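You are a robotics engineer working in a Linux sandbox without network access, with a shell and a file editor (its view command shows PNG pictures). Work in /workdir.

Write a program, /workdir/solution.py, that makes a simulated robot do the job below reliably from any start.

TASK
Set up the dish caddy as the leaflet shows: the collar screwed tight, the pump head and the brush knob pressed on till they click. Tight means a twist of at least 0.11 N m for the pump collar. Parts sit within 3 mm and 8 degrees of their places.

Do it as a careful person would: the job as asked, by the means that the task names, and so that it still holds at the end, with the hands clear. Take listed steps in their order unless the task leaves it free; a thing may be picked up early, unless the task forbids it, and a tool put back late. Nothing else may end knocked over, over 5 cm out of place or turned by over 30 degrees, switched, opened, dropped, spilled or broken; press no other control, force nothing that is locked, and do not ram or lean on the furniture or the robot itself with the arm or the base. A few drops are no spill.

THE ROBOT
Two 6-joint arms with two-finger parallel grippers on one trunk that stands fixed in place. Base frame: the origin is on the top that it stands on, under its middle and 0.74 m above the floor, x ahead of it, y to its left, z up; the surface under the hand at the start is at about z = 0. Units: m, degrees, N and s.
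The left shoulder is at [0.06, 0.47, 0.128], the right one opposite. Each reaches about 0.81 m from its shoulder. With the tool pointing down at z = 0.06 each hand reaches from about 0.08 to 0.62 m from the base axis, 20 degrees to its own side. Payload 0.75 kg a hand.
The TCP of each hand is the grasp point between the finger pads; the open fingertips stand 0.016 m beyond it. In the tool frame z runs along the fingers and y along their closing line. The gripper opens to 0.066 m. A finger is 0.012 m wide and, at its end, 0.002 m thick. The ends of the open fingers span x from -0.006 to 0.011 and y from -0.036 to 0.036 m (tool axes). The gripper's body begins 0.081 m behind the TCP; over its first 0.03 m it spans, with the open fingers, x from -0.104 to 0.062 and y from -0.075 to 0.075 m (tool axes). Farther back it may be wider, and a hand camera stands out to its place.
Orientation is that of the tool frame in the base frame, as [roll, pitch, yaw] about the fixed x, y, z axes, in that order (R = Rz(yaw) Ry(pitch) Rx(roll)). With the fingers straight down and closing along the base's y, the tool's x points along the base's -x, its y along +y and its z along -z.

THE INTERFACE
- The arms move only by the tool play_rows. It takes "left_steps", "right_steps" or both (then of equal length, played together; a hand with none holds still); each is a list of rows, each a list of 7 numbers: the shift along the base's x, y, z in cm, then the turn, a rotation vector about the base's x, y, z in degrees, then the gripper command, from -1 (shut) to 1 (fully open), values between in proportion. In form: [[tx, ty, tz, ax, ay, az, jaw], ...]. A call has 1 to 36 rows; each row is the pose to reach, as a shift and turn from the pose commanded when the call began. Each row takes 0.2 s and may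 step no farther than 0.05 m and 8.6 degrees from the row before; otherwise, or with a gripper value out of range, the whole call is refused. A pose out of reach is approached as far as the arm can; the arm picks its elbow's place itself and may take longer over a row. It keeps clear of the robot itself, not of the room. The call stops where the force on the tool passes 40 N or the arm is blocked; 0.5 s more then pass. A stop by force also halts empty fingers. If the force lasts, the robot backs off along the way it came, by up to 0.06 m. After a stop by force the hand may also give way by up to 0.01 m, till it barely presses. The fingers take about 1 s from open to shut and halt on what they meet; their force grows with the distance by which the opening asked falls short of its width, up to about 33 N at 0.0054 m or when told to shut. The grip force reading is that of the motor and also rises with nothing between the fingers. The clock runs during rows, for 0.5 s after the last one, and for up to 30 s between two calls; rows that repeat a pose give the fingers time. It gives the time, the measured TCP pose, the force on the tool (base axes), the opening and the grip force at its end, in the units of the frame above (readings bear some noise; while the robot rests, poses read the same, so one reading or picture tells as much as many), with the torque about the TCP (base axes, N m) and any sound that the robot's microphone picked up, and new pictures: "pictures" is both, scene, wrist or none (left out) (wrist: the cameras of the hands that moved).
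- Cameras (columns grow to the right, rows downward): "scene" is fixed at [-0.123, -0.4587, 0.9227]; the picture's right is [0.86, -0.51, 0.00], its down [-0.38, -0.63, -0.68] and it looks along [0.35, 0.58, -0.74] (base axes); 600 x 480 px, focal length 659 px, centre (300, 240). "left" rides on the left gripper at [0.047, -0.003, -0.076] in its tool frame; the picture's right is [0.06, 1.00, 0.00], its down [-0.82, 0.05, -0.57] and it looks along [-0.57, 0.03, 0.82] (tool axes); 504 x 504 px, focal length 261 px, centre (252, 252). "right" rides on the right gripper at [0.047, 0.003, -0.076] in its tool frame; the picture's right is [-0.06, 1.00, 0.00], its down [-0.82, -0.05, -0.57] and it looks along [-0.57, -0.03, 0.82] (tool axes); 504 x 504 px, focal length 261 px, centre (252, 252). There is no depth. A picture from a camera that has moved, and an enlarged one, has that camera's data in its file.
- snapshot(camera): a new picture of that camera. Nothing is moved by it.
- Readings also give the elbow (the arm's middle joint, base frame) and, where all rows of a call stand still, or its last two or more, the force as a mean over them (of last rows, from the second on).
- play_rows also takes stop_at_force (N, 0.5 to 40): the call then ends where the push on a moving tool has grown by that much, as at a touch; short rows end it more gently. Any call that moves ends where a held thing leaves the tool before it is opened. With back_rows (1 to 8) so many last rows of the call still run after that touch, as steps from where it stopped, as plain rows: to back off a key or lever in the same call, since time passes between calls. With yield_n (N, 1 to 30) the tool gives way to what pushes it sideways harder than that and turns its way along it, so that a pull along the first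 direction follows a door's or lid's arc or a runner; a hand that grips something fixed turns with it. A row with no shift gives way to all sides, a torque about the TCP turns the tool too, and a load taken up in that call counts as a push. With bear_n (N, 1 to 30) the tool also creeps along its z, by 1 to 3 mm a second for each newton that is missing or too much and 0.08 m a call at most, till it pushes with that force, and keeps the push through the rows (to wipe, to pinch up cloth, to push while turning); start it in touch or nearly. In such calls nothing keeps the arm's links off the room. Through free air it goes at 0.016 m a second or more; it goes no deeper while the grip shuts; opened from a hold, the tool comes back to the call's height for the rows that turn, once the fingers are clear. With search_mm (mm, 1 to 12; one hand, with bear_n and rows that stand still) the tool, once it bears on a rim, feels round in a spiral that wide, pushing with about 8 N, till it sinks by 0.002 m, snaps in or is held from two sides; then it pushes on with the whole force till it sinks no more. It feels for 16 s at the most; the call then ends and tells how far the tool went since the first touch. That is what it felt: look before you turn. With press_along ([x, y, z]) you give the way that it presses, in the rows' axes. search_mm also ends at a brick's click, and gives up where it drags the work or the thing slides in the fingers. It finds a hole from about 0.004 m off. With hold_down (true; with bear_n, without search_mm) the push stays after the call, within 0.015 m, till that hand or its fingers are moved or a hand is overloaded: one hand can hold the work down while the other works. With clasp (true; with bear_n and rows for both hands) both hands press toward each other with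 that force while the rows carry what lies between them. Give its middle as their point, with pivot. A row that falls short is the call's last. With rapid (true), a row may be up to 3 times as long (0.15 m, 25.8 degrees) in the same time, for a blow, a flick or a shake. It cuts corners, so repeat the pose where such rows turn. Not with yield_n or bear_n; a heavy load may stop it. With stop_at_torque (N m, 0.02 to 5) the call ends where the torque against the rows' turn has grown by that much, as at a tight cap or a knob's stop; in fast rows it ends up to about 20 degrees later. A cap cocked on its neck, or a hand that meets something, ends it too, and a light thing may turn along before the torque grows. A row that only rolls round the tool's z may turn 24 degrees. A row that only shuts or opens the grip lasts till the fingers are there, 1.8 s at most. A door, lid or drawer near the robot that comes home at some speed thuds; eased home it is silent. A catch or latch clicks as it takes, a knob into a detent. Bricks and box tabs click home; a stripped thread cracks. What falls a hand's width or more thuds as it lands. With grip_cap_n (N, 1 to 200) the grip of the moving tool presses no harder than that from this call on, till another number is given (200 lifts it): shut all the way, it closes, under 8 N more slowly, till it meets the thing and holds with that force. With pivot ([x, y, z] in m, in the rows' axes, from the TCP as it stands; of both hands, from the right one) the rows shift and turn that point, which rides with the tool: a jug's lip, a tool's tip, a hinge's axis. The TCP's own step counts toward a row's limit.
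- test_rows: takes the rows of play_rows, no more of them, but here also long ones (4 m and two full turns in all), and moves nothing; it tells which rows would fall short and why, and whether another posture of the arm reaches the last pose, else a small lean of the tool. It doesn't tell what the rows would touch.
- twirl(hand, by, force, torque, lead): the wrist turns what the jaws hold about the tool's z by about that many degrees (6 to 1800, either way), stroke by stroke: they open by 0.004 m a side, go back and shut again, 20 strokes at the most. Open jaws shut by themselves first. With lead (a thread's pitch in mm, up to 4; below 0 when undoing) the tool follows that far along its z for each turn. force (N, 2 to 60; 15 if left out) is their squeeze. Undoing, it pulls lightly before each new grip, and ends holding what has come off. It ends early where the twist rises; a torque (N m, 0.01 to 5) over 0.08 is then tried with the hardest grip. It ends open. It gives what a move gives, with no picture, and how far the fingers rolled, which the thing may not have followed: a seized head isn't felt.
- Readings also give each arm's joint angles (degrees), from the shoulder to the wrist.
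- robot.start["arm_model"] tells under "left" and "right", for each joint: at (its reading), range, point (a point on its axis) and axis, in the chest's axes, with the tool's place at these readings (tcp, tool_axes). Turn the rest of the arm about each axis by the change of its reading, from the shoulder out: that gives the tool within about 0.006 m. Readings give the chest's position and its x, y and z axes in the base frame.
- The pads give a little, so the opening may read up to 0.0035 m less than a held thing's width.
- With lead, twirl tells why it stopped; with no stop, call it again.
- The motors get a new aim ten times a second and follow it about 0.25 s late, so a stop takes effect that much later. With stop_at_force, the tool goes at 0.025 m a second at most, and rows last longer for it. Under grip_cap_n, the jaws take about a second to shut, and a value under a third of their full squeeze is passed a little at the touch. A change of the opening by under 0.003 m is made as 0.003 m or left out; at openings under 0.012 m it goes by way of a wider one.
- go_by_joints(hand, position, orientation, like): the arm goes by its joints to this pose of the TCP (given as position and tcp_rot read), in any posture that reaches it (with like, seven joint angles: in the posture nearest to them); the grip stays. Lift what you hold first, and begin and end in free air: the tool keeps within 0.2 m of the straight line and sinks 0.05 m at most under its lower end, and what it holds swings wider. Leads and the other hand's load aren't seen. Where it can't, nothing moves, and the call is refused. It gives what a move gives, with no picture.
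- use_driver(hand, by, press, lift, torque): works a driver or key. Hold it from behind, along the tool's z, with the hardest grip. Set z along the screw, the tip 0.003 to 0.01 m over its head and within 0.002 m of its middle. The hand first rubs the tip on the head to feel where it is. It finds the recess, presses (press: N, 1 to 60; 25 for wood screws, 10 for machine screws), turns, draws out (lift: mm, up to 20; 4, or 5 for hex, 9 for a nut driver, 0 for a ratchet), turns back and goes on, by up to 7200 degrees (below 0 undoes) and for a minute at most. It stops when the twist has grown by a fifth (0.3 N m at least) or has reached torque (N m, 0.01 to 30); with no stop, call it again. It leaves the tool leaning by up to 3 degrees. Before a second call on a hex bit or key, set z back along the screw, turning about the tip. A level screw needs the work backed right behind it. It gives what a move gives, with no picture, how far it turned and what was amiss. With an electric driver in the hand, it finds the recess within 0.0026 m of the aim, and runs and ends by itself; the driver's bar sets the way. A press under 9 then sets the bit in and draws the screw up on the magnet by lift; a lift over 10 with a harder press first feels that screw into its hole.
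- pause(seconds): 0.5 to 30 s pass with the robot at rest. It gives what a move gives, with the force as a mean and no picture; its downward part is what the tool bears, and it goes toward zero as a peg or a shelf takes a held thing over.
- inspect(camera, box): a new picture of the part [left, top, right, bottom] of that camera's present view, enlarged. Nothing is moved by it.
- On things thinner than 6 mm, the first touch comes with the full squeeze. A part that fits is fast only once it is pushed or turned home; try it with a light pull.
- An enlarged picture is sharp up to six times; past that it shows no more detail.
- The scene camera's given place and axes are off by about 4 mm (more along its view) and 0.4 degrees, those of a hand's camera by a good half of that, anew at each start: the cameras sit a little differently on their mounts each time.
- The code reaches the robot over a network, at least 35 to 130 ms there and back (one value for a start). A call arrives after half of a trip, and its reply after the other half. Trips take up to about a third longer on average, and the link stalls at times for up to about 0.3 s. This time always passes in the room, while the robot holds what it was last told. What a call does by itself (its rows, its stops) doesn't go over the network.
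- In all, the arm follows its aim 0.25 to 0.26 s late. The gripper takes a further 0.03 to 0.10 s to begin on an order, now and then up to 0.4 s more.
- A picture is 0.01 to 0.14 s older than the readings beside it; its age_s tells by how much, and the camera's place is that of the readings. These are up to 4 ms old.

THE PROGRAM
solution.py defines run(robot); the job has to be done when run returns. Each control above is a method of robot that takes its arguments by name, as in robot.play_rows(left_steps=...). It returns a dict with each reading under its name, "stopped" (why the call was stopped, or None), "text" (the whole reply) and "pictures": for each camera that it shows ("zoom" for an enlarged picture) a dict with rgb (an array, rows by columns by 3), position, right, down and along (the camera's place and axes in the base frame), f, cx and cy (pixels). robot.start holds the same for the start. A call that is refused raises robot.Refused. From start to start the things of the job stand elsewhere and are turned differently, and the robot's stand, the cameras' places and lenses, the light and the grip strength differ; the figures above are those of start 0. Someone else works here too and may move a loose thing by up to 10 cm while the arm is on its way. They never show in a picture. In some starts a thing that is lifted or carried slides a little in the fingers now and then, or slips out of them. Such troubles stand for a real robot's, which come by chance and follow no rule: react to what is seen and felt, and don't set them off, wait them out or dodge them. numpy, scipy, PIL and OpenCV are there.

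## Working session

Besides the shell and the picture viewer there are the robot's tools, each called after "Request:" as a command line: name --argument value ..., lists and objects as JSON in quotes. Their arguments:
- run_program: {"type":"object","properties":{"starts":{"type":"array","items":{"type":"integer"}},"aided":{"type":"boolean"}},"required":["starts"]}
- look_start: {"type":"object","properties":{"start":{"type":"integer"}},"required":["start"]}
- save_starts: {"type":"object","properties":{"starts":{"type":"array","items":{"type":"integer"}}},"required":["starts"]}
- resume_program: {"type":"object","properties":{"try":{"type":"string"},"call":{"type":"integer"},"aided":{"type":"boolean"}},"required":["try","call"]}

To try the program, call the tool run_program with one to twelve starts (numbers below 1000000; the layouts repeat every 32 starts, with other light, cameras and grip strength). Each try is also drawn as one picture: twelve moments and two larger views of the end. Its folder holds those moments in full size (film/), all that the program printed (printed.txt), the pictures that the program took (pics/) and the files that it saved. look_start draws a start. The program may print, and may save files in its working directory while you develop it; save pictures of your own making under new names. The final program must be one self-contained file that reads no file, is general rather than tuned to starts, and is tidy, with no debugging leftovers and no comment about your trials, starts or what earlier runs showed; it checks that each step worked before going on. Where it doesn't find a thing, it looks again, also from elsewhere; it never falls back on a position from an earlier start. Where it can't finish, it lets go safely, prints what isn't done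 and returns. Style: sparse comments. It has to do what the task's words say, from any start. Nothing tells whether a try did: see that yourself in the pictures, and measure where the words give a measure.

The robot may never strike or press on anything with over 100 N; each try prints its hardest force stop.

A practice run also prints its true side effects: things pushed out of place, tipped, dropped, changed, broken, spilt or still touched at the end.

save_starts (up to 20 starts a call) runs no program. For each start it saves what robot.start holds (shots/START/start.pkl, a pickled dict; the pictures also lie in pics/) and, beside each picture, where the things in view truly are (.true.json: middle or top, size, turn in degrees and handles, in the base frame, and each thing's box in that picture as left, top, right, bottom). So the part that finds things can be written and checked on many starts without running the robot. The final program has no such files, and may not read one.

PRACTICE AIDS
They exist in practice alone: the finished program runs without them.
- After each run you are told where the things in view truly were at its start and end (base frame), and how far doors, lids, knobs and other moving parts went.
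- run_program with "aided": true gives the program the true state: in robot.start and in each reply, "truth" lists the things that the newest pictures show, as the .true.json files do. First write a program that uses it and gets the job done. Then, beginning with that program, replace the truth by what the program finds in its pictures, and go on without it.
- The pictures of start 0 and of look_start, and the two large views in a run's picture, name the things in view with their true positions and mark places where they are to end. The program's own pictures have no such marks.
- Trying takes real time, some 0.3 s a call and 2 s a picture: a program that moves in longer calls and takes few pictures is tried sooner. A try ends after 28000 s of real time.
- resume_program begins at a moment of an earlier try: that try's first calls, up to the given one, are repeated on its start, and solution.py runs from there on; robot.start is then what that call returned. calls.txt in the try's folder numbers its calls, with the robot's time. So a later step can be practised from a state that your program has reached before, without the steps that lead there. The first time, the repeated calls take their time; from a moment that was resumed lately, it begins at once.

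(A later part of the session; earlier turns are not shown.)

```bash
cd /workdir; cat src/g_scene.py
```

```text
from f_plan import *  #dev


# ------------------------------------------------------------------- scene

WORK_AREA = (0.24, 0.2), (0.3, 0.4)
SURVEY = ((-10, 0.16, 0.3, -10), (-20, 0.19, 0.36, 0), (-40, 0.16, 0.3, -10),
          (-60, 0.39, 0.3, -10), (-60, 0.43, 0.3, 10), (-80, 0.35, 0.3, -10))
SECOND_SURVEY = ((-75, 0.3, 0.22, 0, 90), (-70, 0.45, 0.2, 10, -90), (-55, 0.47, 0.2, 20, 90),
                 (-45, 0.4, 0.22, 0, 150), (-25, 0.33, 0.22, 0, -120), (0, 0.28, 0.22, 0, 100))
HAND_PLAY = spread(0.8, 0.8, 0.2, 0.2)
ON_TABLE = spread(2, 0.3, 0.05, 2)
ON_SEAT = spread(0.3, 0.15, 0.4, 0.4)
LOOSE = spread(1.5, 1.5, 1.5, 1.5)
IN_HAND = np.array([0.3 * MM, 0.3 * MM, 0.1 * MM, 0.4 * DEG, DEG, 1.5 * DEG])
SLIDING = IN_HAND * (10, 2, 25, 2, 4, 1.5)
DOUBTFUL, CONVINCING = 0.3, 0.45
STRETCHED = 21 * DEG


def precedence(entry):
    """Fallen poses show fewer edges and fit easily, so a good fit of a standing part goes first."""
    mark, thing = entry
    return -mark - (mark > CONVINCING + 0.05 and not thing.part.better)


def find_leaflet(views, side):
    """A leaflet shows as a long step from the table's grey up to white."""
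    cell, span = 0.002, 210
    cells = grid((0.5, 0.25 * side), (0.1, 0.32), cell, 0.0)
    rises, counts = 0.0, 0.5
    for view in views:
        pixels = view.pixels(cells)
        seen = view.shows(pixels) & (np.linalg.norm(cells - view.camera.world()[:3, 3], axis=2) < view.range)
        light, both = view.colours(pixels)[..., 2], seen[:, 4:] & seen[:, :-4]
        rises = rises + np.clip(light[:, 4:] - light[:, :-4], -0.1, 0.35) * (light[:, :-4] > -0.6) * both
        counts = counts + both
    score = ndimage.uniform_filter1d(rises / counts, span, axis=0)[span // 2:-span // 2]
    row = score.max(axis=1).argmax()
    column = np.argmax(score[row] > 0.7 * score[row].max())
    return [leaflet_fixture(*cells[row + span // 2, column + 3, :2])] if score.max() > 0.03 else []


class Scene:
    """Where the things are, as far as the pictures have shown."""

    def __init__(self, robot):
        self.left, self.right = self.arms = Arm(robot, "left"), Arm(robot, "right")
        self.body, self.leaflets, self.things = robot_fixtures(self.arms), [], {}
        self.robot = robot  #dev

    def obstacles(self, *but):
        things = [thing for thing in self.things.values() if not set(but) & set(thing.chain())]
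        return self.body + self.leaflets + things

    def picture(self, arm):
        arm.play([arm.aim], pictures="wrist")
        return View(arm.reply["pictures"][arm.side], Frame(arm.mount, arm.hand), arm.width)

    def go(self, arm, target, floor=0.15):
        if arm.q[2] < STRETCHED and not arm.held and arm.hand.world()[2, 3] > 0.2:
            arm.fold()
        stations = route(arm, target, self.obstacles(arm.held), floor)
        arm.hand.T = np.eye(4)
        arm.travel(*stations)

    def view_from(self, arm, target):
        self.go(arm, target, 0.17)
        return self.picture(arm)

    def views_round(self, arm, thing, height=0.17):
        return [self.view_from(arm, self.overhead(arm, thing.world()[:3, 3], height, roll)) for roll in (-100, 0, 100)]

    def station(self, arm, bearing, radius, height, lean, roll=0):
        """A tool pose by its bearing from the shoulder; the right arm's is mirrored."""
        above = pose(arm.shoulder * (1, 1, 0), yaw=bearing * DEG * np.sign(arm.shoulder[1]))
        return above @ pose((radius, 0, height), turn((0, -lean * DEG, 0))) @ DOWN @ pose(yaw=roll * DEG)

    def overhead(self, arm, point, height, roll):
        """A pose over the point, or as near to that as reach and the obstacles allow."""
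        x, y = point[:2] - arm.shoulder[:2]
        for inward in np.arange(0, 0.2, 0.02):
            T = self.station(arm, np.arctan2(y, x) / DEG * np.sign(arm.shoulder[1]), np.hypot(x, y) - inward,
                             height, 150 * inward, roll)
            if arm.allows(arm.joints(T)) and clearance(T[None], OPEN, self.obstacles(arm.held), arm.held)[0] > 0.025:
                return T
        raise Trouble("no place to look from")

    def plumb(self, arm, place):
        """A pose with the camera straight over a place, so that heights don't shift what it shows there."""
        poses = np.array([pose((*place, 0.24), turn((0, 0, yaw * DEG)) @ turn((0, lean * DEG, 0))) @ DOWN
                          @ pose(-arm.mount[:3, 3]) for yaw in range(0, 360, 15) for lean in (14, 24)])
        cost = posture_costs(arm, [(poses, OPEN)], self.obstacles())
        return poses[np.argmin(cost + np.nan_to_num(np.abs(arm.joints(poses) - arm.q).max(axis=1)) / 2)]

    def park(self, arm):
        if not arm.parked:
            self.go(arm, self.station(arm, 0, 0.27, 0.3, 0), 0.27)
            arm.parked = True

    def measure_mount(self, arm):
        pictures = []
        for opening in (0.012, 0.035, OPEN):
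            arm.grip(opening, pictures="wrist")
            pictures.append((arm.reply["pictures"][arm.side], arm.width))
        arm.mount = find_mount(pictures, inv(arm.links(arm.q)[-1]) @ placement(pictures[-1][0]))

    def candidates(self, part, views, centre, half):
        """Supposed places of a part with their marks, the best first."""
        found, known = [], self.things.get(part.name)
        riders = [thing for thing in self.things.values() if known in thing.chain()[1:]]
        others = [thing for thing in self.things.values() if known not in thing.chain()]
        for view in views:
            for T in stencil_of(part).search(view, centre, half):
                thing = Thing(part, T)
                load = [Thing(rider.part, inv(known.world()) @ rider.world(), thing) for rider in riders]
                mark, seen = judge(view, thing, others + load)
                found.append((mark * min(1.0, 0.25 + seen), thing, view))
        return sorted(found, key=lambda entry: -entry[0])

    def sightings(self, view, things):
        found = []
        for thing in things:
            edges = visible_edges(view, thing, self.things.values())
            edges = edges[~view.dazzled(view.pixels(apply(thing.world(), edges[:, :3])))]
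            if len(edges) > 8:
                found.append((view, thing, edges))
        return found

    def anchor(self, view, thing):
        """Set a view's hand so that the thing shows where it is known to be."""
        hand = view.camera.parent
        for mark, seen, _ in self.candidates(thing.part, [view], thing.T[:2, 3], (0.06, 0.06)):
            spin = wrap(yaw_of(seen.T) - yaw_of(thing.T), 2 * np.pi / (thing.part.symmetry or 360))
            if mark > 0.2 and abs(spin) < 20 * DEG:
                shown = seen.T @ pose(yaw=yaw_of(thing.T) + spin - yaw_of(seen.T))
                hand.T = inv(hand.parent.world()) @ thing.T @ inv(shown) @ hand.world()
                match, = refine(self.sightings(view, [thing]), {hand: (hand.T, spread(10, 10, 3, 3))}, (6, 4, 3, 2))
                if match.support() > 0.5 * len(match.weight) > 30:
                    return match
        hand.T = np.eye(4)
        return None

    def priors(self, arm, views, things):
        priors = {arm: (np.zeros(18), arm.ERROR_SPREAD)}
        priors.update({view.camera.parent: (np.eye(4), HAND_PLAY / 2) for view in views})
        priors.update({thing: (levelled(thing.T), spread(30, 0.01, 0.01, 10)) for thing in things})
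        return priors

    def gauge(self, arm, views, thing, free=()):
        """Calibrate the arm on a thing, as seen in these views."""
        used, matches = [], []
        for view in views:
            match = self.anchor(view, thing)
            if match:
                used.append(view)
                matches.append(match)
                solve(matches, self.priors(arm, used, free), 30, 2)
                solve(matches, self.priors(arm, used, free), 1.5, 2)
        dev_note("gauged", len(used), "of", len(views))  #dev
        if len(used) < 2:
            arm.error = np.zeros(18)
            raise Trouble(f"the {thing.name} doesn't show well enough")

    def survey(self, stations):
        arm, self.things = self.left, {}
        self.park(self.right)
        self.go(arm, self.station(arm, *SURVEY[0]), 0.27)
        self.measure_mount(arm)
        views = [self.view_from(arm, self.station(arm, *place)) for place in stations]
        found = self.candidates(PARTS["caddy"], views, *WORK_AREA)
        if not found:
            raise Trouble("the caddy isn't in sight")
        _, caddy, first = found[0]
        caddy.T, self.things["caddy"] = levelled(caddy.T), caddy
        views.sort(key=lambda view: view is not first)
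        views += [self.view_from(arm, self.overhead(arm, caddy.T[:3, 3], height, roll))
                  for height, roll in ((0.22, -120), (0.19, 100))]
        self.gauge(arm, views, caddy, [caddy])
        self.identify([part for part in PARTS.values() if part.name not in ("caddy", "pump")], views, *WORK_AREA)
        standing = [thing for thing in self.things.values() if not thing.parent]
        sightings = [entry for view in views for entry in self.sightings(view, standing)]
        refine(sightings, self.priors(arm, views, standing), (5, 4, 3, 2, 2))
        self.leaflets = find_leaflet(views, 1) + find_leaflet(views, -1)

    def identify(self, parts, views, centre, half):
        """Give each part the place that most views agree on, and no place to two things."""
        ranked, wanted = [], {part.name for part in parts}
        for part in parts:
            for mark, thing, _ in self.candidates(part, views, centre, half)[:5]:
                marks = [(mark, 1.0)] + [self.opinion(view, thing) for view in views if
                                         np.linalg.norm(view.camera.world()[:3, 3] - thing.T[:3, 3]) < view.range]
                marks, seen = np.array(marks).T
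                ranked.append(((mark + marks @ seen / seen.sum()) / 2, thing))
                dev_note("  maybe", part.name, part.poses.index(part) if part in part.poses else 0, round(100 * ranked[-1][0]), thing.T[:2, 3] / MM) if len(wanted) == 1 else 0  #dev
        for mark, thing in sorted(ranked, key=precedence):
            taken = any(other.shape.distance(apply(inv(other.world()), thing.T[:3, 3] + (0, 0, 0.01))) < 0.012
                        for other in self.standing(wanted) + self.leaflets)
            if thing.name in wanted and not taken and mark > DOUBTFUL:
                wanted.remove(thing.name)
                self.enter(thing)
                dev_note("found", thing.name, round(100 * mark), thing.T[:2, 3] / MM)  #dev
        return not wanted

    def standing(self, but=()):
        return [thing for thing in self.things.values() if not thing.parent and thing.name not in but]

    def enter(self, found):
        thing = self.things.setdefault(found.name, found)
        thing.part = found.part
        thing.attach(None)
        period = 2 * np.pi / (thing.part.symmetry or 360)
        thing.T = levelled(found.T) @ pose(yaw=period * round((yaw_of(thing.T) - yaw_of(found.T)) / period))
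        if thing.name == "holder" and "pump" not in self.things:
            self.things["pump"] = Thing(PARTS["pump"], IN_HOLDER, thing)

    def opinion(self, view, thing):
        trial, known = Thing(thing.part, thing.T), self.things.get(thing.name)
        others = [other for other in self.things.values() if known not in other.chain()]
        mark, seen = judge(view, trial, others)
        if thing.name in ("holder", "brush") and "pump" not in self.things:
            pump, shown = judge(view, Thing(PARTS["pump"], trial.T @ IN_HOLDER), [trial])
            if shown:
                mark += (pump - 0.3) * (0.6 if thing.name == "holder" else -0.6)
        return mark, seen

    def find(self, name):
        """Look for a thing round its last place, then all over the table."""
        arm, views, parts = self.left, [], PARTS[name].poses
        if name in self.things:
            views = self.views_round(arm, self.things[name], 0.19 + 0.1 * bool(arm.held))
            if self.identify(parts, views, self.things[name].world()[:2, 3], (0.13, 0.13)):
                return
        for stations in (SURVEY, SECOND_SURVEY):
            views += [self.view_from(arm, self.station(arm, *place)) for place in stations]
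            if self.identify(parts, views, *WORK_AREA):
                return
        raise Trouble(f"the {name} isn't in sight")

    def tell_pose(self, thing):
        """Look at a part from three sides to tell how it lies."""
        views = self.views_round(self.left, thing)
        found = [found for part in thing.part.poses
                 for _, found, _ in self.candidates(part, views, thing.T[:2, 3], (0.04, 0.04))[:6]]
        ranked = [(np.mean([self.opinion(view, each)[0] for view in views]), each) for each in found]
        dev_note("poses", *[f"{each.part.poses.index(each.part)}:{mark:.2f}" for mark, each in sorted(ranked, key=lambda e: -e[0])[:8]])  #dev
        self.enter(min(ranked, key=precedence, default=(0, thing))[1])

    def belief(self, thing):
        """The pose that a thing is expected in, and how far it may be from that."""
        if thing.home is not None:
            return thing.home, ON_SEAT if isinstance(thing.parent, Thing) else IN_HAND
        if thing.parent or tilt_of(thing.T) > 3 * DEG:
            return thing.T, LOOSE
        return levelled(thing.T), ON_TABLE

    def look(self, arm):
        """Take a picture and fit the hand and the things in it; returns the view and the things' marks."""
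        view = self.picture(arm)
        if arm.has_lost_hold():
            raise Trouble(f"the {arm.held.name} slipped out")
        if arm.held:
            arm.held.squeeze(arm.width)
        return view, self.fit(arm, view)

    def fit(self, arm, view):
        near = [thing for thing in self.things.values()
                if np.linalg.norm(thing.world()[:2, 3] - arm.hand.world()[:2, 3]) < 0.18]
        sightings = self.sightings(view, near)
        before = {thing: thing.T for _, thing, _ in sightings}
        priors = {arm.hand: (np.eye(4), HAND_PLAY), **{thing: self.belief(thing) for thing in before}}
        refine(sightings, priors, (8, 6, 4, 3))
        sightings = self.sightings(view, before)
        matches = refine(sightings, priors, (2, 2))
        marks = {thing: match.support() / edges[:, 6].sum() for match, (_, thing, edges) in zip(matches, sightings)}
        for thing, T in before.items():
            if marks.get(thing, 0) < DOUBTFUL:
                thing.T = T
        dev_look(self, arm, view, marks)  #dev
        return marks

    def refit(self, view, thing, starts, freedom=2 * LOOSE):
        """Fit a thing and its riders from each of these poses in its parent; keep the best and return its mark."""
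        thing.T, tried = starts[0], []
        sightings = self.sightings(view, [other for other in self.things.values() if thing in other.chain()])
        if not sightings:
            return 0.0
        for T in starts:
            thing.T = T
            matches = refine(sightings, {thing: (T, freedom)}, (6, 4, 2))
            mark = sum(match.support() for match in matches) / sum(edges[:, 6].sum() for *_, edges in sightings)
            tried.append((mark - 0.05 * bool(tried), thing.T))
        mark, T = max(tried, key=lambda entry: entry[0])
        thing.T = T if mark > DOUBTFUL else starts[0]
        return mark
```

```bash
cd /workdir; sed -n 1,340p src/h_job.py
```

```text
from g_scene import *  #dev


# --------------------------------------------------------------------- job

class Step:
    """One step of the leaflet; lengths in mm.

    The part goes to seat (x, z) on its base and passes a rim at each of the heights in gates;
    below the height inside it is safe to let go. It is gripped across width with the
    fingertips at height tip, at one of yaws and within leans, and the grip may read less by give.
    A loose part has room to lie off centre on its seat.
    """

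    def __init__(self, name, base, seat, gates, inside, tip, width, force,
                 yaws=range(0, 360, 15), leans=(-36, 36), give=4, clicks=False, loose=False, part=None):
        self.name, self.part = name, part or PARTS[name]
        self.base, self.seat = base, pose((seat[0] * MM, 0, seat[1] * MM))
        self.gates, self.inside = np.array(gates) * MM, inside * MM
        self.tip, self.width, self.give, self.force = tip * MM, width * MM, give * MM, force
        self.yaws, self.leans = np.array(yaws) * DEG, np.arange(leans[0], leans[1] + 1, 6) * DEG
        self.clicks, self.loose = clicks, loose
        self.wide, self.narrow, self.ajar = np.minimum(self.width + np.array([24, 9, 7]) * MM, OPEN)
        self.hover = self.part.shape.height - self.tip + 0.03

    def for_fallen(self, part):
        return Step(self.name, None, (0, 0), [], 0, part.middle - 8, part.width, self.force,
                    (0, 180) if part.symmetry else range(0, 360, 15), (-54, 54), self.give / MM, part=part)


STEPS = (
    Step("bottle", "caddy", (-64, 6), [28], 10, 50, 50, 33, (0, 90, 180, 270)),
    Step("pump", "bottle", (0, 13), [90], 8, 95, 12, 25, leans=(-24, 24)),
    Step("collar", "pump", (0, 86), [34, 10], 4, 3, 32.5, 25, leans=(-18, 18)),
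    Step("head", "pump", (0, 110.5), [10], 7.5, 3, 21, 60, (70, 90, 110, 250, 270, 290), (-18, 18), clicks=True),
    Step("cup", "caddy", (4, 20), [14], 6, 16, 54, 15, leans=(-24, 24)),
    Step("brush", "cup", (0, 3), [23], 10, 25, 44, 20, leans=(-24, 24), loose=True),
    Step("knob", "brush", (0, 36.5), [9], 6, 5, 34, 60, leans=(-18, 18), clicks=True),
    Step("basket", "caddy", (68, 6), [28], 12, 32, 38, 15, (90, 270)),
    Step("sponge", "basket", (0, 3), [43], 15, 52, 28, 6, (90, 270), (-12, 30), give=20, loose=True),
)
STEP_OF = {step.name: step for step in STEPS}
LEANS = np.arange(-54, 55, 6) * DEG
NUDGES = np.array([(0, 0), (0, 0), (1.3, 0), (-1.3, 0), (0, 1.3), (0, -1.3), (2.5, 0), (-2.5, 0)]) * MM
PITCH, THREAD = 3.3 * MM, 730 * DEG
FIRM, TIGHT = 0.17, 0.27  # readings in N m, which include the wrist's own friction
EASY, ATTEMPTS = 3.5, 7


def on_seat(seat, T):
    """The seat's pose, turned about its axis as T is."""
    return seat @ pose(yaw=yaw_of(inv(seat) @ T))


def family_mark(marks, root):
    """How well a thing showed, going by the better half of itself and all that it carries."""
    found = sorted(mark for thing, mark in marks.items() if root in thing.chain()) or [0.0]
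    return np.mean(found[len(found) // 2:])


def spun(thing, T):
    """The poses that a part may have rolled to unseen: the head's body is round, but its spout isn't."""
    spins = (0, -5, 5, -10, 10, -15, 15, -20, 20, -26, 26) if thing.name == "head" else (0,)
    return [T @ pose(yaw=spin * DEG) for spin in spins]


class Seat(Frame):
    """Where a part is to go, on a base or on the table, and how it is to be tipped on the way."""

    def __init__(self, T, base=None, gates=(0.0,), inside=0.0035, tipped=np.eye(4)):
        super().__init__(T, base)
        self.gates, self.inside, self.tipped = gates, inside, tipped


class Plan:
    """A grasp in the part's frame, and the opening and the turn of the part on its seat that go with it."""

    def __init__(self, cost, at_seat, grasp, opening, spin):
        self.cost, self.at_seat, self.grasp, self.opening, self.spin = cost, at_seat, grasp, opening, spin


class Job(Scene):

    def __init__(self, robot):
        super().__init__(robot)
        self.done, self.mishaps, self.turned = [], [], 0.0

    def seat(self, step):
        base, T = self.things[step.base], step.seat
        if step.name == "head":
            T = T @ pose(yaw=yaw_of(self.things["caddy"].world()) - yaw_of(base.world()))
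        return Seat(T, base, step.gates, step.inside)

    def lift_for(self, thing):
        if not thing.parent:
            return 0.015
        return thing.parent.world()[2, 3] + thing.parent.shape.height - thing.world()[2, 3] + 0.008

    def aversion(self, poses):
        """A cost on tool poses like those in which something has gone wrong."""
        return sum(2 * np.exp(-np.sum(((poses - T) * (3, 3, 3, 15)) ** 2, axis=(1, 2))) for T in self.mishaps)

    def plan(self, arm, step, seat):
        thing, obstacles = self.things[step.name], self.obstacles(self.things[step.name])
        leans = step.leans if seat.parent else LEANS
        grasps = np.array([grasp_pose(step.tip, yaw, lean) for yaw in step.yaws for lean in leans])
        taking, giving = thing.world() @ grasps, seat.world() @ seat.tipped @ grasps
        openings = step.wide, step.narrow
        takes = np.array([posture_costs(arm, [(back(taking, share * step.hover), opening) for share in (0, 0.5, 1)]
                                        + [(up(taking, self.lift_for(thing)), step.width)], obstacles)
                          for opening in openings]) + [[0], [1.5]]
        give = posture_costs(arm, [(giving, step.ajar), (back(giving, step.hover), step.ajar),
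                                   (up(giving, seat.gates[0] + 0.026), step.width)], obstacles)
        shape = len(step.yaws), len(leans)
        take, give = takes.min(axis=0) + self.aversion(taking), give + self.aversion(giving)
        cost = take.reshape(shape)[:, None] + give.reshape(shape) + ((leans - leans.mean()) / (24 * DEG)) ** 2
        turns = step.yaws[:, None] - step.yaws
        if thing.part.symmetry:
            cost[np.abs(wrap(turns, 2 * np.pi / thing.part.symmetry)) > DEG] = np.inf
        i, j, k = np.unravel_index(cost.argmin(), cost.shape)
        best = i * shape[1] + k
        plan = Plan(cost.min(), give.min(), grasps[best], openings[takes[:, best].argmin()], -turns[i, j])
        plan.info = np.round([cost.min(), step.yaws[i] / DEG, step.yaws[j] / DEG, leans[k] / DEG], 1)  #dev
        return plan

    def spots(self, arm, thing, part):
        """Places on the table with room for the part, that this arm and the left one reach well."""
        cells = grid((0.26, 0.22), (0.14, 0.26), 0.02, 0.0).reshape(-1, 3)
        room = np.min([other.shape.distance(apply(inv(other.world()), cells + (0, 0, 0.01)))
                       for other in self.obstacles(thing)], axis=0) - part.shape.radius
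        reaches = np.array([np.hypot(*(cells - each.shoulder)[:, :2].T) for each in (arm, self.left)])
        cost = (np.linalg.norm(cells - thing.world()[:3, 3], axis=1) - 3 * room.clip(max=0.06)
                + 4 * (reaches - 0.48).clip(0).sum(axis=0) + 4 * (0.25 - reaches[1]).clip(0))
        cost[room < 0.02], spots = np.inf, []
        while len(spots) < 4 and np.isfinite(cost.min()):
            cell = cells[cost.argmin()]
            cost[np.linalg.norm(cells - cell, axis=1) < 0.06] = np.inf
            spots.append(cell)
        return spots

    def rests(self, arm, thing, part, symmetry, tipped=np.eye(4)):
        """Seats where the part may wait: on the table, or for the pump in its holder."""
        yaws = np.arange(0, 360 / symmetry if symmetry else 1, 45) * DEG
        if part is PARTS["pump"]:
            return [Seat(IN_HOLDER @ pose(yaw=yaw), self.things["holder"], [0.038], tipped=tipped) for yaw in yaws]
        return [Seat(pose(spot, yaw=np.arctan2(*(spot - self.left.shoulder)[1::-1]) + yaw), tipped=tipped)
                for spot in self.spots(arm, thing, part) for yaw in yaws]

    def relays(self, step, goal):
        """Ways to set the part down in a better place first, each as (cost, arm, seat)."""
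        thing = self.things[step.name]
        for arm in self.arms:
            for seat in self.rests(arm, thing, thing.part, thing.part.symmetry):
                first = self.plan(arm, step, seat)
                if np.isfinite(first.cost):
                    place, thing.T = thing.T, seat.T @ pose(yaw=first.spin)
                    second = self.plan(self.left, step, goal)
                    thing.T = place
                    yield first.cost / 2 + second.cost + (2 if arm is self.right else 1), arm, seat

    def bring_nearer(self, step, goal):
        thing, direct = self.things[step.name], self.plan(self.left, step, goal)
        if direct.cost < EASY or thing.parent:
            return
        cost, arm, seat = min(self.relays(step, goal), key=lambda relay: relay[0], default=(np.inf, None, None))
        dev_note("relay?", direct.cost, cost, arm and arm.side, seat and seat.T[:2, 3] / MM)  #dev
        if cost >= direct.cost:
            return
        if arm is self.right:
            self.park(self.left)
            self.prepare(arm, thing)
        self.put(arm, seat, self.pick(arm, step, seat))
        self.release(arm, seat)
        if arm is self.right:
            self.park(arm)

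    def prepare(self, arm, thing):
        """Calibrate the second arm on the thing that it is to fetch."""
        if arm.mount is None:
            self.measure_mount(arm)
        arm.error = np.zeros(18)
        self.gauge(arm, self.views_round(arm, thing), thing)

    def sight(self, arm, thing):
        """Look at a thing, and at what it stands on; returns whether that is still where it was."""
        view, marks = self.look(arm)
        root = thing.chain()[-1]
        if family_mark(marks, root) > CONVINCING + 0.1:
            return view, True
        was = root.T
        if self.identify([root.part], [view], was[:2, 3], (0.12, 0.12)):
            if family_mark(self.fit(arm, view), root) > CONVINCING:
                return view, np.linalg.norm(root.T[:3, 3] - was[:3, 3]) < 0.012
        root.T = was
        self.search_for(root.name)
        return view, False

    def search_for(self, name):
        self.park(self.right)
        self.find(name)

    def take_hold(self, arm, step, seat):
        thing = self.things[step.name]
        for _ in range(3):
            plan = self.plan(arm, step, seat)
            dev_note("plan", step.name, plan.info)  #dev
            if not np.isfinite(plan.cost):
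                raise Trouble("there is no way to grip it")
            arm.opening = plan.opening
            self.go(arm, back(thing.world() @ plan.grasp, step.hover), 0.08)
            if self.sight(arm, thing)[1]:
                break
            if arm is self.right or thing.part is not step.part:
                raise Trouble("it has been moved")
        else:
            raise Trouble("it doesn't show clearly")
        target = thing.world() @ plan.grasp
        arm.move(back(target, step.hover - 0.02), within=1.5 * MM)
        arm.move(target, within=MM)
        self.close(arm, step)
        thing.attach(arm.hand)
        arm.held, arm.hold = thing, step
        thing.grip(pose((0, -self.grip_offset(thing, plan), 0)) @ thing.T, PAD)
        self.look(arm)
        dev_note("in hand", untwist(plan.grasp @ thing.T) / spread(1, 1, 1, 1))  #dev
        return plan.spin

    def pick(self, arm, step, seat):
        lift = self.lift_for(self.things[step.name])
        spin = self.take_hold(arm, step, seat)
        arm.retreat(up(arm.hand.world(), lift))
        return spin

    @staticmethod
    def close(arm, step):
        arm.relax()
        arm.grip(0, grip_cap_n=step.force)
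        arm.grip(0)
        dev_note("gripped", arm.width / MM, arm.reply[arm.side + "_grasp_force"])  #dev
        if not -step.give < arm.width - step.width < 0.003:
            raise Trouble("the grip missed it")

    @staticmethod
    def grip_offset(thing, plan):
        """How far the gripped point was off the middle between the fingers."""
        return apply(thing.T, apply(plan.grasp, PAD))[1]

    def check_spin(self, thing, view):
        if thing.name == "head":
            was = thing.T
            self.refit(view, thing, spun(thing, was), IN_HAND)
            T = on_seat(was, thing.T)
            thing.grip(on_seat(thing.home, T), PAD)
            thing.T = T
            dev_note("spin", yaw_of(inv(was) @ T) / DEG)  #dev

    def check_slide(self, arm, view):
        """Find the held part again, wherever it has slid to between the fingers."""
        self.check_spin(arm.held, view)
        thing, was = arm.held, arm.held.T
        down = unit(-arm.hand.world()[2, :3] * (1, 0, 1))
        fits = [(self.refit(view, thing, [was], IN_HAND) + 0.1, thing.home)]
        for drops, swings in (((0, -5, 5), (0, -8, 8)), (range(0, 37, 6), (0, -16, 16, -28, 28, -40, 40))):
            for drop, swing in itertools.product(drops, swings):
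                slid = pose(PAD + down * drop * MM, turn((0, swing * DEG, 0))) @ pose(-PAD) @ was
                mark = self.refit(view, thing, [shifted(slid, (x * MM, 0, 0)) for x in (0, -4, 4)], SLIDING)
                fits.append((mark * (mark > CONVINCING - 0.1), thing.T))
            mark, T = max(fits, key=lambda fit: fit[0])
            if mark > CONVINCING + 0.1:
                break
        thing.grip(T, PAD)
        if T is fits[0][1]:
            thing.T = was
        else:
            self.check_spin(thing, view)
        dev_note("slide", round(100 * fits[0][0] - 10), round(100 * mark), untwist(inv(pose(PAD)) @ thing.T @ inv(was) @ pose(PAD)) / spread(1, 1, 1, 1))  #dev

    def over(self, arm, seat, height, nudge=(0, 0)):
        """The tool pose that has the held part this far above the seat, and nudged along the hand's x and y."""
        thing = arm.held
        spin = yaw_of(inv(seat.world()) @ thing.world())
        if thing.part.symmetry:
            spin -= wrap(spin, 2 * np.pi / thing.part.symmetry)
        T = seat.world() @ pose((0, 0, height), yaw=spin) @ inv(thing.T)
        return shifted(T, T[:3, :2] @ nudge * (1, 1, 0))

    def height_over(self, arm, seat):
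        return (inv(seat.world()) @ arm.held.world())[2, 3]

    def line_up(self, arm, seat, height, nudge):
        for _ in range(4):
            target, foot = self.over(arm, seat, height, nudge), arm.held.T[:3, 3]
            arm.move(target, within=0.6 * MM, point=foot)
            self.look(arm)
            off = arm.miss(self.over(arm, seat, height, nudge), arm.held.T[:3, 3])
            dev_note("offer", height / MM, off / MM)  #dev
            if np.hypot(*off[:2]) < 0.9 * MM:
                return

    def lower(self, arm, seat, gate, end, nudge):
        """Feel the way down through a gate; returns the height that the part has come to."""
        aim = reached = self.height_over(arm, seat)
        while aim > (end if end > 0 else -0.009) and not arm.clicked:
            lag = reached - aim
            if lag > (0.002 if reached < 0.002 else 0.004):
                break
            free = lag < 0.002 and aim < gate - 0.002
            aim = max(aim - 0.01, end) if free and aim > end + 0.003 else min(aim - 0.003, gate - 0.001)
            arm.follow(arm.line(self.over(arm, seat, aim, nudge), 0.006))
            reached = self.height_over(arm, seat)
            dev_note("down", aim / MM, arm.miss(self.over(arm, seat, aim), arm.held.T[:3, 3]) / MM, np.array(arm.reply[arm.side + "_force"]))  #dev
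        return reached

    def put(self, arm, seat, spin):
        """Carry the held part over its seat and let it down until it rests there."""
        thing, top = arm.held, seat.gates[0]
        for _ in range(3):
            self.go(arm, seat.world() @ pose((0, 0, top + 0.024), yaw=spin) @ inv(thing.T), 0.03)
            view, in_place = self.sight(arm, seat.parent) if seat.parent else (self.look(arm)[0], True)
            if in_place:
                break
        else:
            raise Trouble(f"the {seat.parent.name} doesn't show clearly")
        self.check_slide(arm, view)
        for nudge in NUDGES:
            resting = self.over(arm, seat, 0.0)
            if seat.parent and clearance(resting[None], arm.width, self.obstacles(thing))[0] < -MM:
                raise Trouble("it has slid in the fingers")
            for gate, end in zip(seat.gates, [*(np.array(seat.gates[1:]) + 0.006), 0.0]):
                self.line_up(arm, seat, gate + 0.004, nudge)
                reached = self.lower(arm, seat, gate, end, nudge)
                if reached > end + 0.0035:
                    break
            self.check_slide(arm, self.look(arm)[0])
            dev_note("rests at", reached / MM, self.height_over(arm, seat) / MM)  #dev
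            if arm.clicked or max(reached, self.height_over(arm, seat) - MM) < seat.inside:
                return
            arm.retreat(up(arm.hand.world(), top + 0.006 - self.height_over(arm, seat)))
        raise Trouble("it doesn't go in")
```

```bash
cd /workdir; sed -n 341,670p src/h_job.py; cat dev/t31.py
```

```text
    def press(self, arm, target, deepest):
        """Push straight down past a pose until the part under the hand clicks."""
        nudge = np.zeros(3)
        for depth in np.arange(0.004, deepest, 0.002):
            if arm.clicked or arm.push > 32:
                break
            arm.follow(arm.line(shifted(target, nudge - (0, 0, depth)), 0.006))
            nudge[:2] -= 0.6 * arm.miss(target)[:2]
            dev_note("press", depth / MM, arm.miss(target) / MM, np.array(arm.reply[arm.side + "_force"]))  #dev

    def press_on_top(self, arm, thing):
        """Press a part home with the shut fingertips."""
        grasps = np.array([grasp_pose(thing.shape.height, yaw * DEG, 0) for yaw in range(0, 360, 30)])
        poses = thing.world() @ grasps
        cost = posture_costs(arm, [(poses, 0.0), (up(poses, 0.03), 0.0)], self.obstacles(thing))
        arm.opening = 0.03
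        self.go(arm, up(poses[cost.argmin()], 0.03), 0.03)
        if not self.sight(arm, thing)[1]:
            raise Trouble("the caddy has been moved")
        target = thing.world() @ grasps[cost.argmin()]
        arm.grip(0.002, grip_cap_n=200)
        arm.move(up(target, 0.005), within=0.8 * MM)
        self.press(arm, target, 0.018)
        arm.retreat(up(target, 0.04))
        arm.grip(0.03)

    def release(self, arm, seat):
        thing, gripped = arm.held, apply(inv(arm.held.home), PAD)
        arm.relax()
        thing.attach(seat.parent)
        thing.T = on_seat(seat.T, thing.T) if seat.parent else levelled(thing.T)
        arm.held = None
        self.withdraw(arm, arm.hold, gripped)

    def withdraw(self, arm, step, gripped):
        """Open as wide as there is room for, and draw back with the gripped point midway between the fingers."""
        thing, here = self.things[step.name], arm.hand.world()
        openings = np.linspace(step.ajar, min(step.width + 0.032, OPEN), 7)
        gaps = np.array([clearance(np.array([here, back(here, step.hover / 2)]), opening,
                                   self.obstacles(thing)).min() for opening in openings])
        arm.grip(openings[gaps >= min(gaps[0] - 0.5 * MM, 0.003)].max(), grip_cap_n=200)
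        aside = apply(inv(arm.hand.world()) @ thing.world(), gripped)[1]
        dev_note("opened", arm.width / MM, "aside", aside / MM)  #dev
        centred = arm.hand.world() @ pose((0, aside, 0))
        if abs(aside) > 0.25 * (arm.opening - step.width):
            arm.retreat(centred)
        arm.retreat(back(centred, step.hover))

    def centre(self, arm, step):
        """Bring the held part, with a loose one that it is fixed on, to the middle of its seat."""
        base = self.things[step.base]
        base.T = base.home = on_seat(STEP_OF[base.name].seat, base.T)
        self.line_up(arm, Seat(base.T @ self.seat(step).T, base.parent), 0.5 * MM, (0, 0))

    @staticmethod
    def is_loose(thing):
        return thing.name in STEP_OF and STEP_OF[thing.name].loose

    def settle(self, view, thing):
        """Fit a part within the play that its seat gives it; returns its mark."""
        if not self.is_loose(thing):
            return self.refit(view, thing, spun(thing, thing.home), spread(0.5, 0.3, 0.7, 1.5))
        middle = on_seat(STEP_OF[thing.name].seat, thing.home)
        starts = [middle @ pose((x * MM, y * MM, 0)) for x in (0, -2, 2) for y in (0, -2, 2)]
        mark = self.refit(view, thing, starts, spread(1.2, 0.3, 0.5, 2))
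        thing.home = up(levelled(thing.T), middle[2, 3])
        return mark

    def sits(self, arm, thing, home):
        """Whether a new picture shows the thing down on its seat rather than above it."""
        thing.T = thing.home = home
        view = self.look(arm)[0]
        if self.is_loose(thing.parent):
            self.settle(view, thing.parent)
        raised = self.refit(view, thing, [up(home, z * MM) for z in (5, 10, 16, 28)], spread(0.4, 1.5, 0.8, 1.5))
        higher = thing.T
        seated = self.settle(view, thing)
        dev_note("sits?", thing.name, round(100 * seated), round(100 * raised), round((higher - home)[2, 3] / MM), untwist(inv(home) @ thing.T) / spread(1, 1, 1, 1))  #dev
        if (higher - home)[2, 3] < 0.0045:
            seated = max(seated, raised)
        if arm.clicked or seated > max(CONVINCING - 0.05, raised - 0.15):
            thing.T = thing.home = on_seat(thing.home, thing.T)
            return True
        thing.T, thing.home = higher if raised > CONVINCING else home, None
        return False

    def confirm(self, arm, thing, home):
        if self.sits(arm, thing, home):
            return
        height = max(0.17, (thing.parent.world() @ home)[2, 3] + 0.1)
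        for roll in (-90, 90):
            self.go(arm, self.overhead(arm, thing.parent.world()[:3, 3], height, roll))
            if self.sits(arm, thing, home):
                return
        raise Trouble("it doesn't sit right")

    def wrench(self, arm, roll, sink=0.0):
        """The tool pose that grips the collar with the wrist rolled to that angle."""
        place = (self.things["pump"].world() @ STEP_OF["collar"].seat)[:3, 3]
        T = pose(place - (0, 0, sink)) @ grasp_pose(-0.004, 0, 0, PAD * (0, 1, 1))
        return T @ pose(yaw=roll - arm.joints(T @ inv(arm.hand.T))[5])

    def roll(self, arm, end, sink=0.0):
        rolls = np.linspace(arm.q[5], end, int(abs(end - arm.q[5]) / (6 * DEG)) + 2)[1:]
        arm.follow([arm.joints(self.wrench(arm, roll, sink) @ inv(arm.hand.T)) for roll in rolls])

    def sweep(self, arm, opening):
        """The longest run of wrist angles that is free round the collar."""
        rolls = np.arange(-156, 157, 12) * DEG
        poses = np.array([self.wrench(arm, roll) for roll in rolls])
        clear = clearance(poses, opening, self.obstacles(self.things["collar"], self.things["pump"])) > 0.003
        runs, _ = ndimage.label(clear & arm.allows(arm.joints(poses)))
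        rolls = rolls[runs == np.bincount(runs, runs > 0).argmax()]
        if len(rolls) < 4 or not runs.any():
            raise Trouble("there is no room to turn it")
        return rolls[0], rolls[-1]

    def stroke(self, arm, first, last):
        """Turn the gripped collar on, in small steps near the thread's end; returns whether it is tight."""
        roll, firm = first, 0
        while roll < last or firm:
            by = 3 * DEG if firm else 6 * DEG if self.turned > THREAD - 75 * DEG else 24 * DEG
            roll, self.turned = roll + by, self.turned + by
            self.roll(arm, roll, MM + PITCH * (roll - first) / (2 * np.pi))
            dev_note("turn", round(self.turned / DEG), round(100 * arm.twist), arm.push, arm.miss(self.wrench(arm, roll)) / MM)  #dev
            firm = firm + 1 if arm.twist > FIRM else 0
            if arm.twist > TIGHT or firm > 3:
                return True
        return False

    def screw(self, arm, step):
        collar, opening = self.things["collar"], step.width + 0.012
        first, last = self.sweep(arm, opening)
        arm.opening = opening
        self.go(arm, back(self.wrench(arm, first), 0.05), 0.03)
        while self.turned < 2 * THREAD:
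            if not self.sight(arm, collar)[1]:
                raise Trouble("the caddy has been moved")
            arm.move(self.wrench(arm, first), within=0.6 * MM)
            self.close(arm, step)
            tight = self.stroke(arm, first, last - 12 * DEG)
            arm.grip(opening, grip_cap_n=200)
            collar.T = collar.home = up(step.seat, -PITCH * min(self.turned, THREAD) / (2 * np.pi))
            if tight:
                arm.retreat(back(arm.hand.world(), 0.05))
                return self.confirm(arm, collar, up(step.seat, -PITCH * THREAD / (2 * np.pi)))
            self.roll(arm, first)
        raise Trouble("it doesn't come tight")

    def misfit(self, step):
        """How far a seated part is off its place, as a share of what is allowed."""
        thing = self.things[step.name]
        T = inv(self.things["caddy"].world()) @ thing.world()
        if step.name == "head":
            return abs(yaw_of(T)) / (8 * DEG)
        if step.loose or self.is_loose(thing.parent):
            return np.hypot(T[0, 3] - STEP_OF[thing.chain()[-2].name].seat[0, 3], T[1, 3]) / (3 * MM)
        return 0.0

    def insert(self, arm, step):
        seat = self.seat(step)
        self.bring_nearer(step, seat)
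        self.put(arm, seat, self.pick(arm, step, seat))
        if step.clicks:
            self.press(arm, self.over(arm, seat, 0.0), 0.013)
        if step.loose or (arm.clicked and self.is_loose(seat.parent)):
            self.centre(arm, step)
        self.release(arm, seat)

    def landing(self, arm, step):
        """The best seat to tip a fallen part onto."""
        thing, better = self.things[step.name], step.part.better
        seats = self.rests(arm, thing, better, 1, better.shape.rest @ thing.shape.back)
        if not seats:
            raise Trouble("there is no place to stand it up")
        plans = [self.plan(arm, step, seat) for seat in seats]
        return seats[np.lexsort([[plan.at_seat for plan in plans], [plan.cost for plan in plans]])[0]]

    def tip_back(self, arm, thing):
        """Turn a fallen part in the air toward standing, and set it down."""
        part = thing.part
        step = STEP_OF[part.name].for_fallen(part)
        self.bring_nearer(step, self.landing(arm, step))
        seat = self.landing(arm, step)
        spin = self.pick(arm, step, seat)
        thing.part, thing.shape = part.better, part.better.shape
        thing.grip(thing.T @ pose(yaw=-spin) @ inv(seat.tipped), PAD)
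        self.put(arm, seat, 0.0)
        self.release(arm, seat)

    def is_back_in_holder(self, arm, pump):
        holder = self.things["holder"]
        marks = [judge(view, Thing(PARTS["pump"], IN_HOLDER, holder), [holder])[0]
                 for view in self.views_round(arm, holder, 0.2)]
        dev_note("in holder?", np.array(marks) * 100)  #dev
        if np.median(marks) > DOUBTFUL:
            pump.part = PARTS["pump"]
            pump.attach(holder)
            pump.T = pump.home = IN_HOLDER
        return pump.parent is holder

    def stand_up(self, arm, thing):
        """Find a dropped part and tip it upright; it may have lain the other way round, so check that too."""
        for _ in range(3):
            if thing.name == "pump" and self.is_back_in_holder(arm, thing):
                return
            self.search_for(thing.name)
            self.tell_pose(thing)
            if not thing.part.better:
                return
            while thing.part.better:
                self.tip_back(arm, thing)
            thing.fall()
        raise Trouble("it doesn't stand up")

    def adjust(self, arm, step):
        thing = self.things[step.name]
        self.take_hold(arm, step, Seat(thing.T, thing.parent))
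        self.centre(arm, step)
        self.release(arm, self.seat(step))
        self.confirm(arm, thing, thing.T)

    def do(self, step, adjustments):
        arm = self.left
        if step.name not in self.things:
            self.find("holder" if step.name == "pump" else step.name)
        thing = self.things[step.name]
        if thing.dropped or thing.part.better:
            self.stand_up(arm, thing)
        if not arm.clicked and (thing.home is None or thing.parent is not self.things[step.base]):
            self.insert(arm, step)
        if thing.home is None:
            self.confirm(arm, thing, thing.T)
        if step.name == "collar":
            self.screw(arm, step)
        if step.clicks and not arm.clicked:
            self.press_on_top(arm, thing)
            self.confirm(arm, thing, thing.home)
            if not arm.clicked:
                raise Trouble("it doesn't click")
        for limit in (0.45, 0.55, 0.7)[:adjustments]:
            if step.name == "sponge":
                self.go(arm, self.plumb(arm, thing.world()[:2, 3]))
                self.settle(self.look(arm)[0], thing)
            dev_note("misfit", step.name, round(100 * self.misfit(step)))  #dev
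            if self.misfit(step) < limit:
                break
            self.adjust(arm, step)

    def set_aside(self, arm, choice):
        thing = arm.held
        arm.retreat(up(arm.hand.world(), 0.01))
        seats = self.rests(arm, thing, thing.part, 0)
        if not seats:
            raise Trouble("there is no place to set it down")
        seat = seats[choice % len(seats)]
        seat.T = seat.T @ pose(yaw=yaw_of(inv(seat.world()) @ thing.world()))
        self.put(arm, seat, 0.0)
        self.release(arm, seat)

    def let_go(self, arm, step):
        """Get the hand empty and clear after a trouble."""
        for choice in range(5):
            try:
                if arm.held:
                    arm.grip(0)
                if arm.has_lost_hold():
                    self.lose(arm)
                if arm.held and np.linalg.norm((arm.held.world() - self.seat(step).world())[:3, 3]) < step.inside:
                    return self.release(arm, self.seat(step))
                if arm.held and choice < 3:
                    return self.set_aside(arm, choice)
                if arm.held:
                    arm.touch_down()
                    self.lose(arm)
                if arm.opening == 0:
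                    arm.grip(arm.width + 0.007, grip_cap_n=200)
                return arm.retreat(back(arm.hand.world(), 0.03))
            except Trouble as trouble:
                print(f"letting go: {trouble}")

    @staticmethod
    def lose(arm):
        arm.held.fall()
        arm.held = None

    def carry_out(self, step):
        self.left.clicked = False
        for attempt in range(ATTEMPTS):
            try:
                self.park(self.right)
                return self.do(step, ATTEMPTS - 1 - attempt)
            except Trouble as trouble:
                print(f"{step.name}: {trouble}")
            for arm in self.arms:
                if not arm.parked:
                    self.mishaps.append(arm.hand.world())
                    self.let_go(arm, step)
        raise Trouble(f"the {step.name} could not be fitted")

    def work(self):
        try:
            self.survey(SURVEY)
        except Trouble as trouble:
            print(f"looking round: {trouble}")
            self.survey(SECOND_SURVEY + SURVEY)
        dev_survey(self)  #dev
        for step in STEPS:
            self.carry_out(step)
            self.done.append(step.name)


def run(robot):
    robot = dev_wrap(robot)  #dev
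    job = Job(robot)
    DEV_JOB.append(job)  #dev
    try:
        job.work()
    except Trouble as trouble:
        print("Stopped:", trouble)
    for arm in job.arms:
        with contextlib.suppress(Trouble):
            job.park(arm)
    missing = [step.name for step in STEPS if step.name not in job.done or job.misfit(step) > 1]
    print("Not done: " + ", ".join(missing) if missing else "The caddy is set up.")
    dev_save(job)  #dev
from state import *
import re,d_parts
from dims2 import NAME
g_scene.dev_note=lambda *a:None
def cases(pats):
  for pat in pats:
    for d in sorted(glob.glob(f'/workdir/runs/{pat}*')):
        run=d.split('/')[-1]
        for c in re.findall(r'^(\d+) poses',open(d+'/dev.txt').read(),re.M):
            c=int(c);job,L=load(run,c-1);arm=job.left
            name=re.findall(r'^(\d+) found (\w+)',open(d+'/dev.txt').read(),re.M);name=[n for k,n in name if int(k)<c][-1]
            V=[]
            for n in [n for n in range(c-12,c+1) if 'left' in L['calls'][n][2].get('pictures',{})][-3:]:
                arm.read(L['calls'][n][2]);V.append(View(picture(run,L,n),Frame(arm.mount,Frame(np.eye(4),arm.hand.parent)),arm.width))
            tr=[t for t in L['calls'][c][2].get('truth',[]) if NAME.get(t['name'])==name]
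            yield run,c,name,tr and f"t{tr[0]['tilt']}z{tr[0]['centre'][2]*1e3:.0f}",job,V
def joint(job,V,th):
    others=[o for o in job.things.values() if o.name!=th.name]
    for v in V: v.camera.parent.T=np.eye(4)
    S=[(v,th,visible_edges(v,th,others)) for v in V];S=[s for s in S if len(s[2])>8]
    M=refine(S,{th:(levelled(th.T),ON_TABLE*(2,1,1,1,1,3) if 0 else ON_TABLE),**{v.camera.parent:(np.eye(4),HAND_PLAY/2) for v in V}},(6,4,3,2))
    return sum(m.support() for m in M)/sum(e[:,6].sum() for *_,e in S)
if __name__=='__main__':
  ims=[]
  for run,c,name,t,job,V in cases(sys.argv[1:]):
    th=job.things[name];o=''
    res={}
    for k,part in enumerate(th.part.poses):
        for v in V: v.camera.parent.T=np.eye(4)
        C=job.candidates(part,V,th.T[:2,3],(.04,.04))[:6]
        if C:
            r=[]
            for _,f,_ in C: f.T=levelled(f.T);r.append((joint(job,V,f),f))
            res[k]=max(r,key=lambda e:e[0])
    print(run[4:],c,name,t,{k:round(100*v[0]) for k,v in res.items()})
    if name=='basket' and t and t.startswith('t180'):
      for v in V:
        f=res[3][1];joint(job,V,f)
        P=apply(f.world(),np.array([0,0,.03]));u=v.pixels(P);h=int(v.f*.055/np.linalg.norm(v.camera.world()[:3,3]-P))*4
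        big=cv2.resize(v.rgb,None,fx=4,fy=4,interpolation=cv2.INTER_CUBIC)
        for q in v.pixels(apply(f.world(),visible_edges(v,f,[])[:,:3])): cv2.circle(big,tuple(np.round((q+.5)*4-.5).astype(int)),2,(255,0,0),-1)
        ims.append(cv2.resize(cv2.getRectSubPix(big,(2*h,2*h),tuple(map(float,u*4))),(400,400),interpolation=cv2.INTER_AREA))
  if ims: mont(ims[:6],'/workdir/tmp/m.png',3,1)
```

```bash
cd /workdir/dev; cat ed.py state.py; cat droptest.py; ls ../runs | tail -30
```

```text
def sub(f,a,b):
    f='/workdir/'+f;s=open(f).read(); assert s.count(a)==1,(f,a,s.count(a)); open(f,'w').write(s.replace(a,b))
import sys,pickle;sys.path.insert(0,'/workdir/dev')
from draw import *
import h_job,g_scene
from h_job import *
h_job.dev_note=g_scene.dev_note=lambda *a:print(*a)
def load(run,c):
    L=pickle.load(open(f'/workdir/runs/{run}/log.pkl','rb'));st=L['states'][c];start=L['calls'][0][2]
    job=Job(type('R',(),dict(start=start)))
    for arm,d in zip(job.arms,st['arms']):
        arm.error,arm.mount,arm.opening=d['error'],d['mount'],d['opening'];arm.read(L['calls'][c-(L['n']-len(L['calls'])+1)][2])
    job.things={n:Thing(pose_by_no(n,st.get('parts',{}).get(n,0)),T) for n,(T,p) in st['things'].items()}
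    for n,(T,p) in st['things'].items(): job.things[n].parent=job.things.get(p) or (job.left.hand if p else None);job.things[n].home=st['homes'][n]
    job.leaflets=[leaflet_fixture(T[0,3]-.0965,T[1,3]) for T in st['fix'][3:]]
    return job,L
NAMES = ['basket', 'brush', 'basket', 'cup', 'brush', 'basket', 'pump']
def spill(job, arm, step, rng):
    thing = job.things[step.name]
    job.pick(arm, step, Seat(levelled(thing.world())))
    spots = job.spots(arm, thing, max(thing.part.poses, key=lambda p: p.shape.radius * (p.name != 'pump')))
    for _ in range(1500):
        spot = spots[rng.integers(len(spots))]
        d = rng.uniform(0, 6.3); a = rng.uniform(70, 125) * DEG
        W = pose(spot, turn((np.cos(d) * a, np.sin(d) * a, 0))) @ pose((0, 0, -thing.shape.height / 2), yaw=rng.uniform(0, 6.3))
        W = up(W, rng.uniform(0.008, 0.04) - apply(W, thing.shape.skin)[:, 2].min())
        T = W @ inv(thing.T)
        if np.isfinite(posture_costs(arm, [(T[None], step.wide), (back(T, .05)[None], step.wide)], job.obstacles(thing))[0]) and clearance(T[None], step.wide, job.obstacles(thing))[0] > .01: break
    else: raise Trouble('nospill')
    job.go(arm, T, 0.06)
    arm.grip(step.wide, grip_cap_n=200); job.lose(arm)
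    arm.retreat(up(back(arm.hand.world(), .04), .03))

def true_of(job, name):
    arm = job.left; arm.play([arm.aim], pictures='both')
    t = dev_truth(arm.reply).get(name)
    return t and f"t{t['tilt']}z{t['centre'][2] / MM:.0f}"

def mend(job, name):
    arm, thing, step = job.left, job.things[name], STEP_OF[name]; o = ''
    for attempt in range(3):
        try:
            job.park(job.right)
            job.stand_up(arm, thing)
            return o, True
        except Trouble as e:
            builtins.print(f' [{DEV["n"]} {str(e)[:40]}]', end='')
        for a in job.arms:
            if not a.parked: job.mishaps.append(a.hand.world()); job.let_go(a, step)
    return o, False

_tip = Job.tip_back
def tip(job, arm, thing):
    builtins.print(f' v{pose_no(thing.part)}', end=''); _tip(job, arm, thing); builtins.print('>', end='')
Job.tip_back = tip
def run(robot):
    robot = dev_wrap(robot); job = Job(robot); DEV_JOB.append(job)
    job.survey(SURVEY); arm = job.left
    rng = np.random.default_rng(int(abs(robot.start['left_position'][0]) * 1e4))
    for name in NAMES:
        step, thing = STEP_OF[name], job.things[name]
        if thing.part.better or thing.dropped: continue
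        try:
            if np.hypot(*(thing.world()[:3, 3] - arm.shoulder)[:2]) > 0.58: continue
            spill(job, arm, step, rng)
        except Trouble as e:
            builtins.print(name, e, end=' | '); job.let_go(arm, step); continue
        builtins.print(name, true_of(job, name), f'c{DEV["n"]}', end='')
        o, ok = mend(job, name)
        builtins.print(o, true_of(job, name), end=' | ')
    dev_save(job)
023_start123
023_start124
023_start125
023_start126
023_start130
024_start117
025_start129
025_start131
025_start132
025_start147
025_start148
025_start149
025_start151
025_start155
025_start156
025_start157
025_start158
025_start159
026_start1
026_start103
027_start106
027_start2
028_start0
028_start110
028_start13
028_start9
029_start106
029_start110
029_start13
029_start2
```

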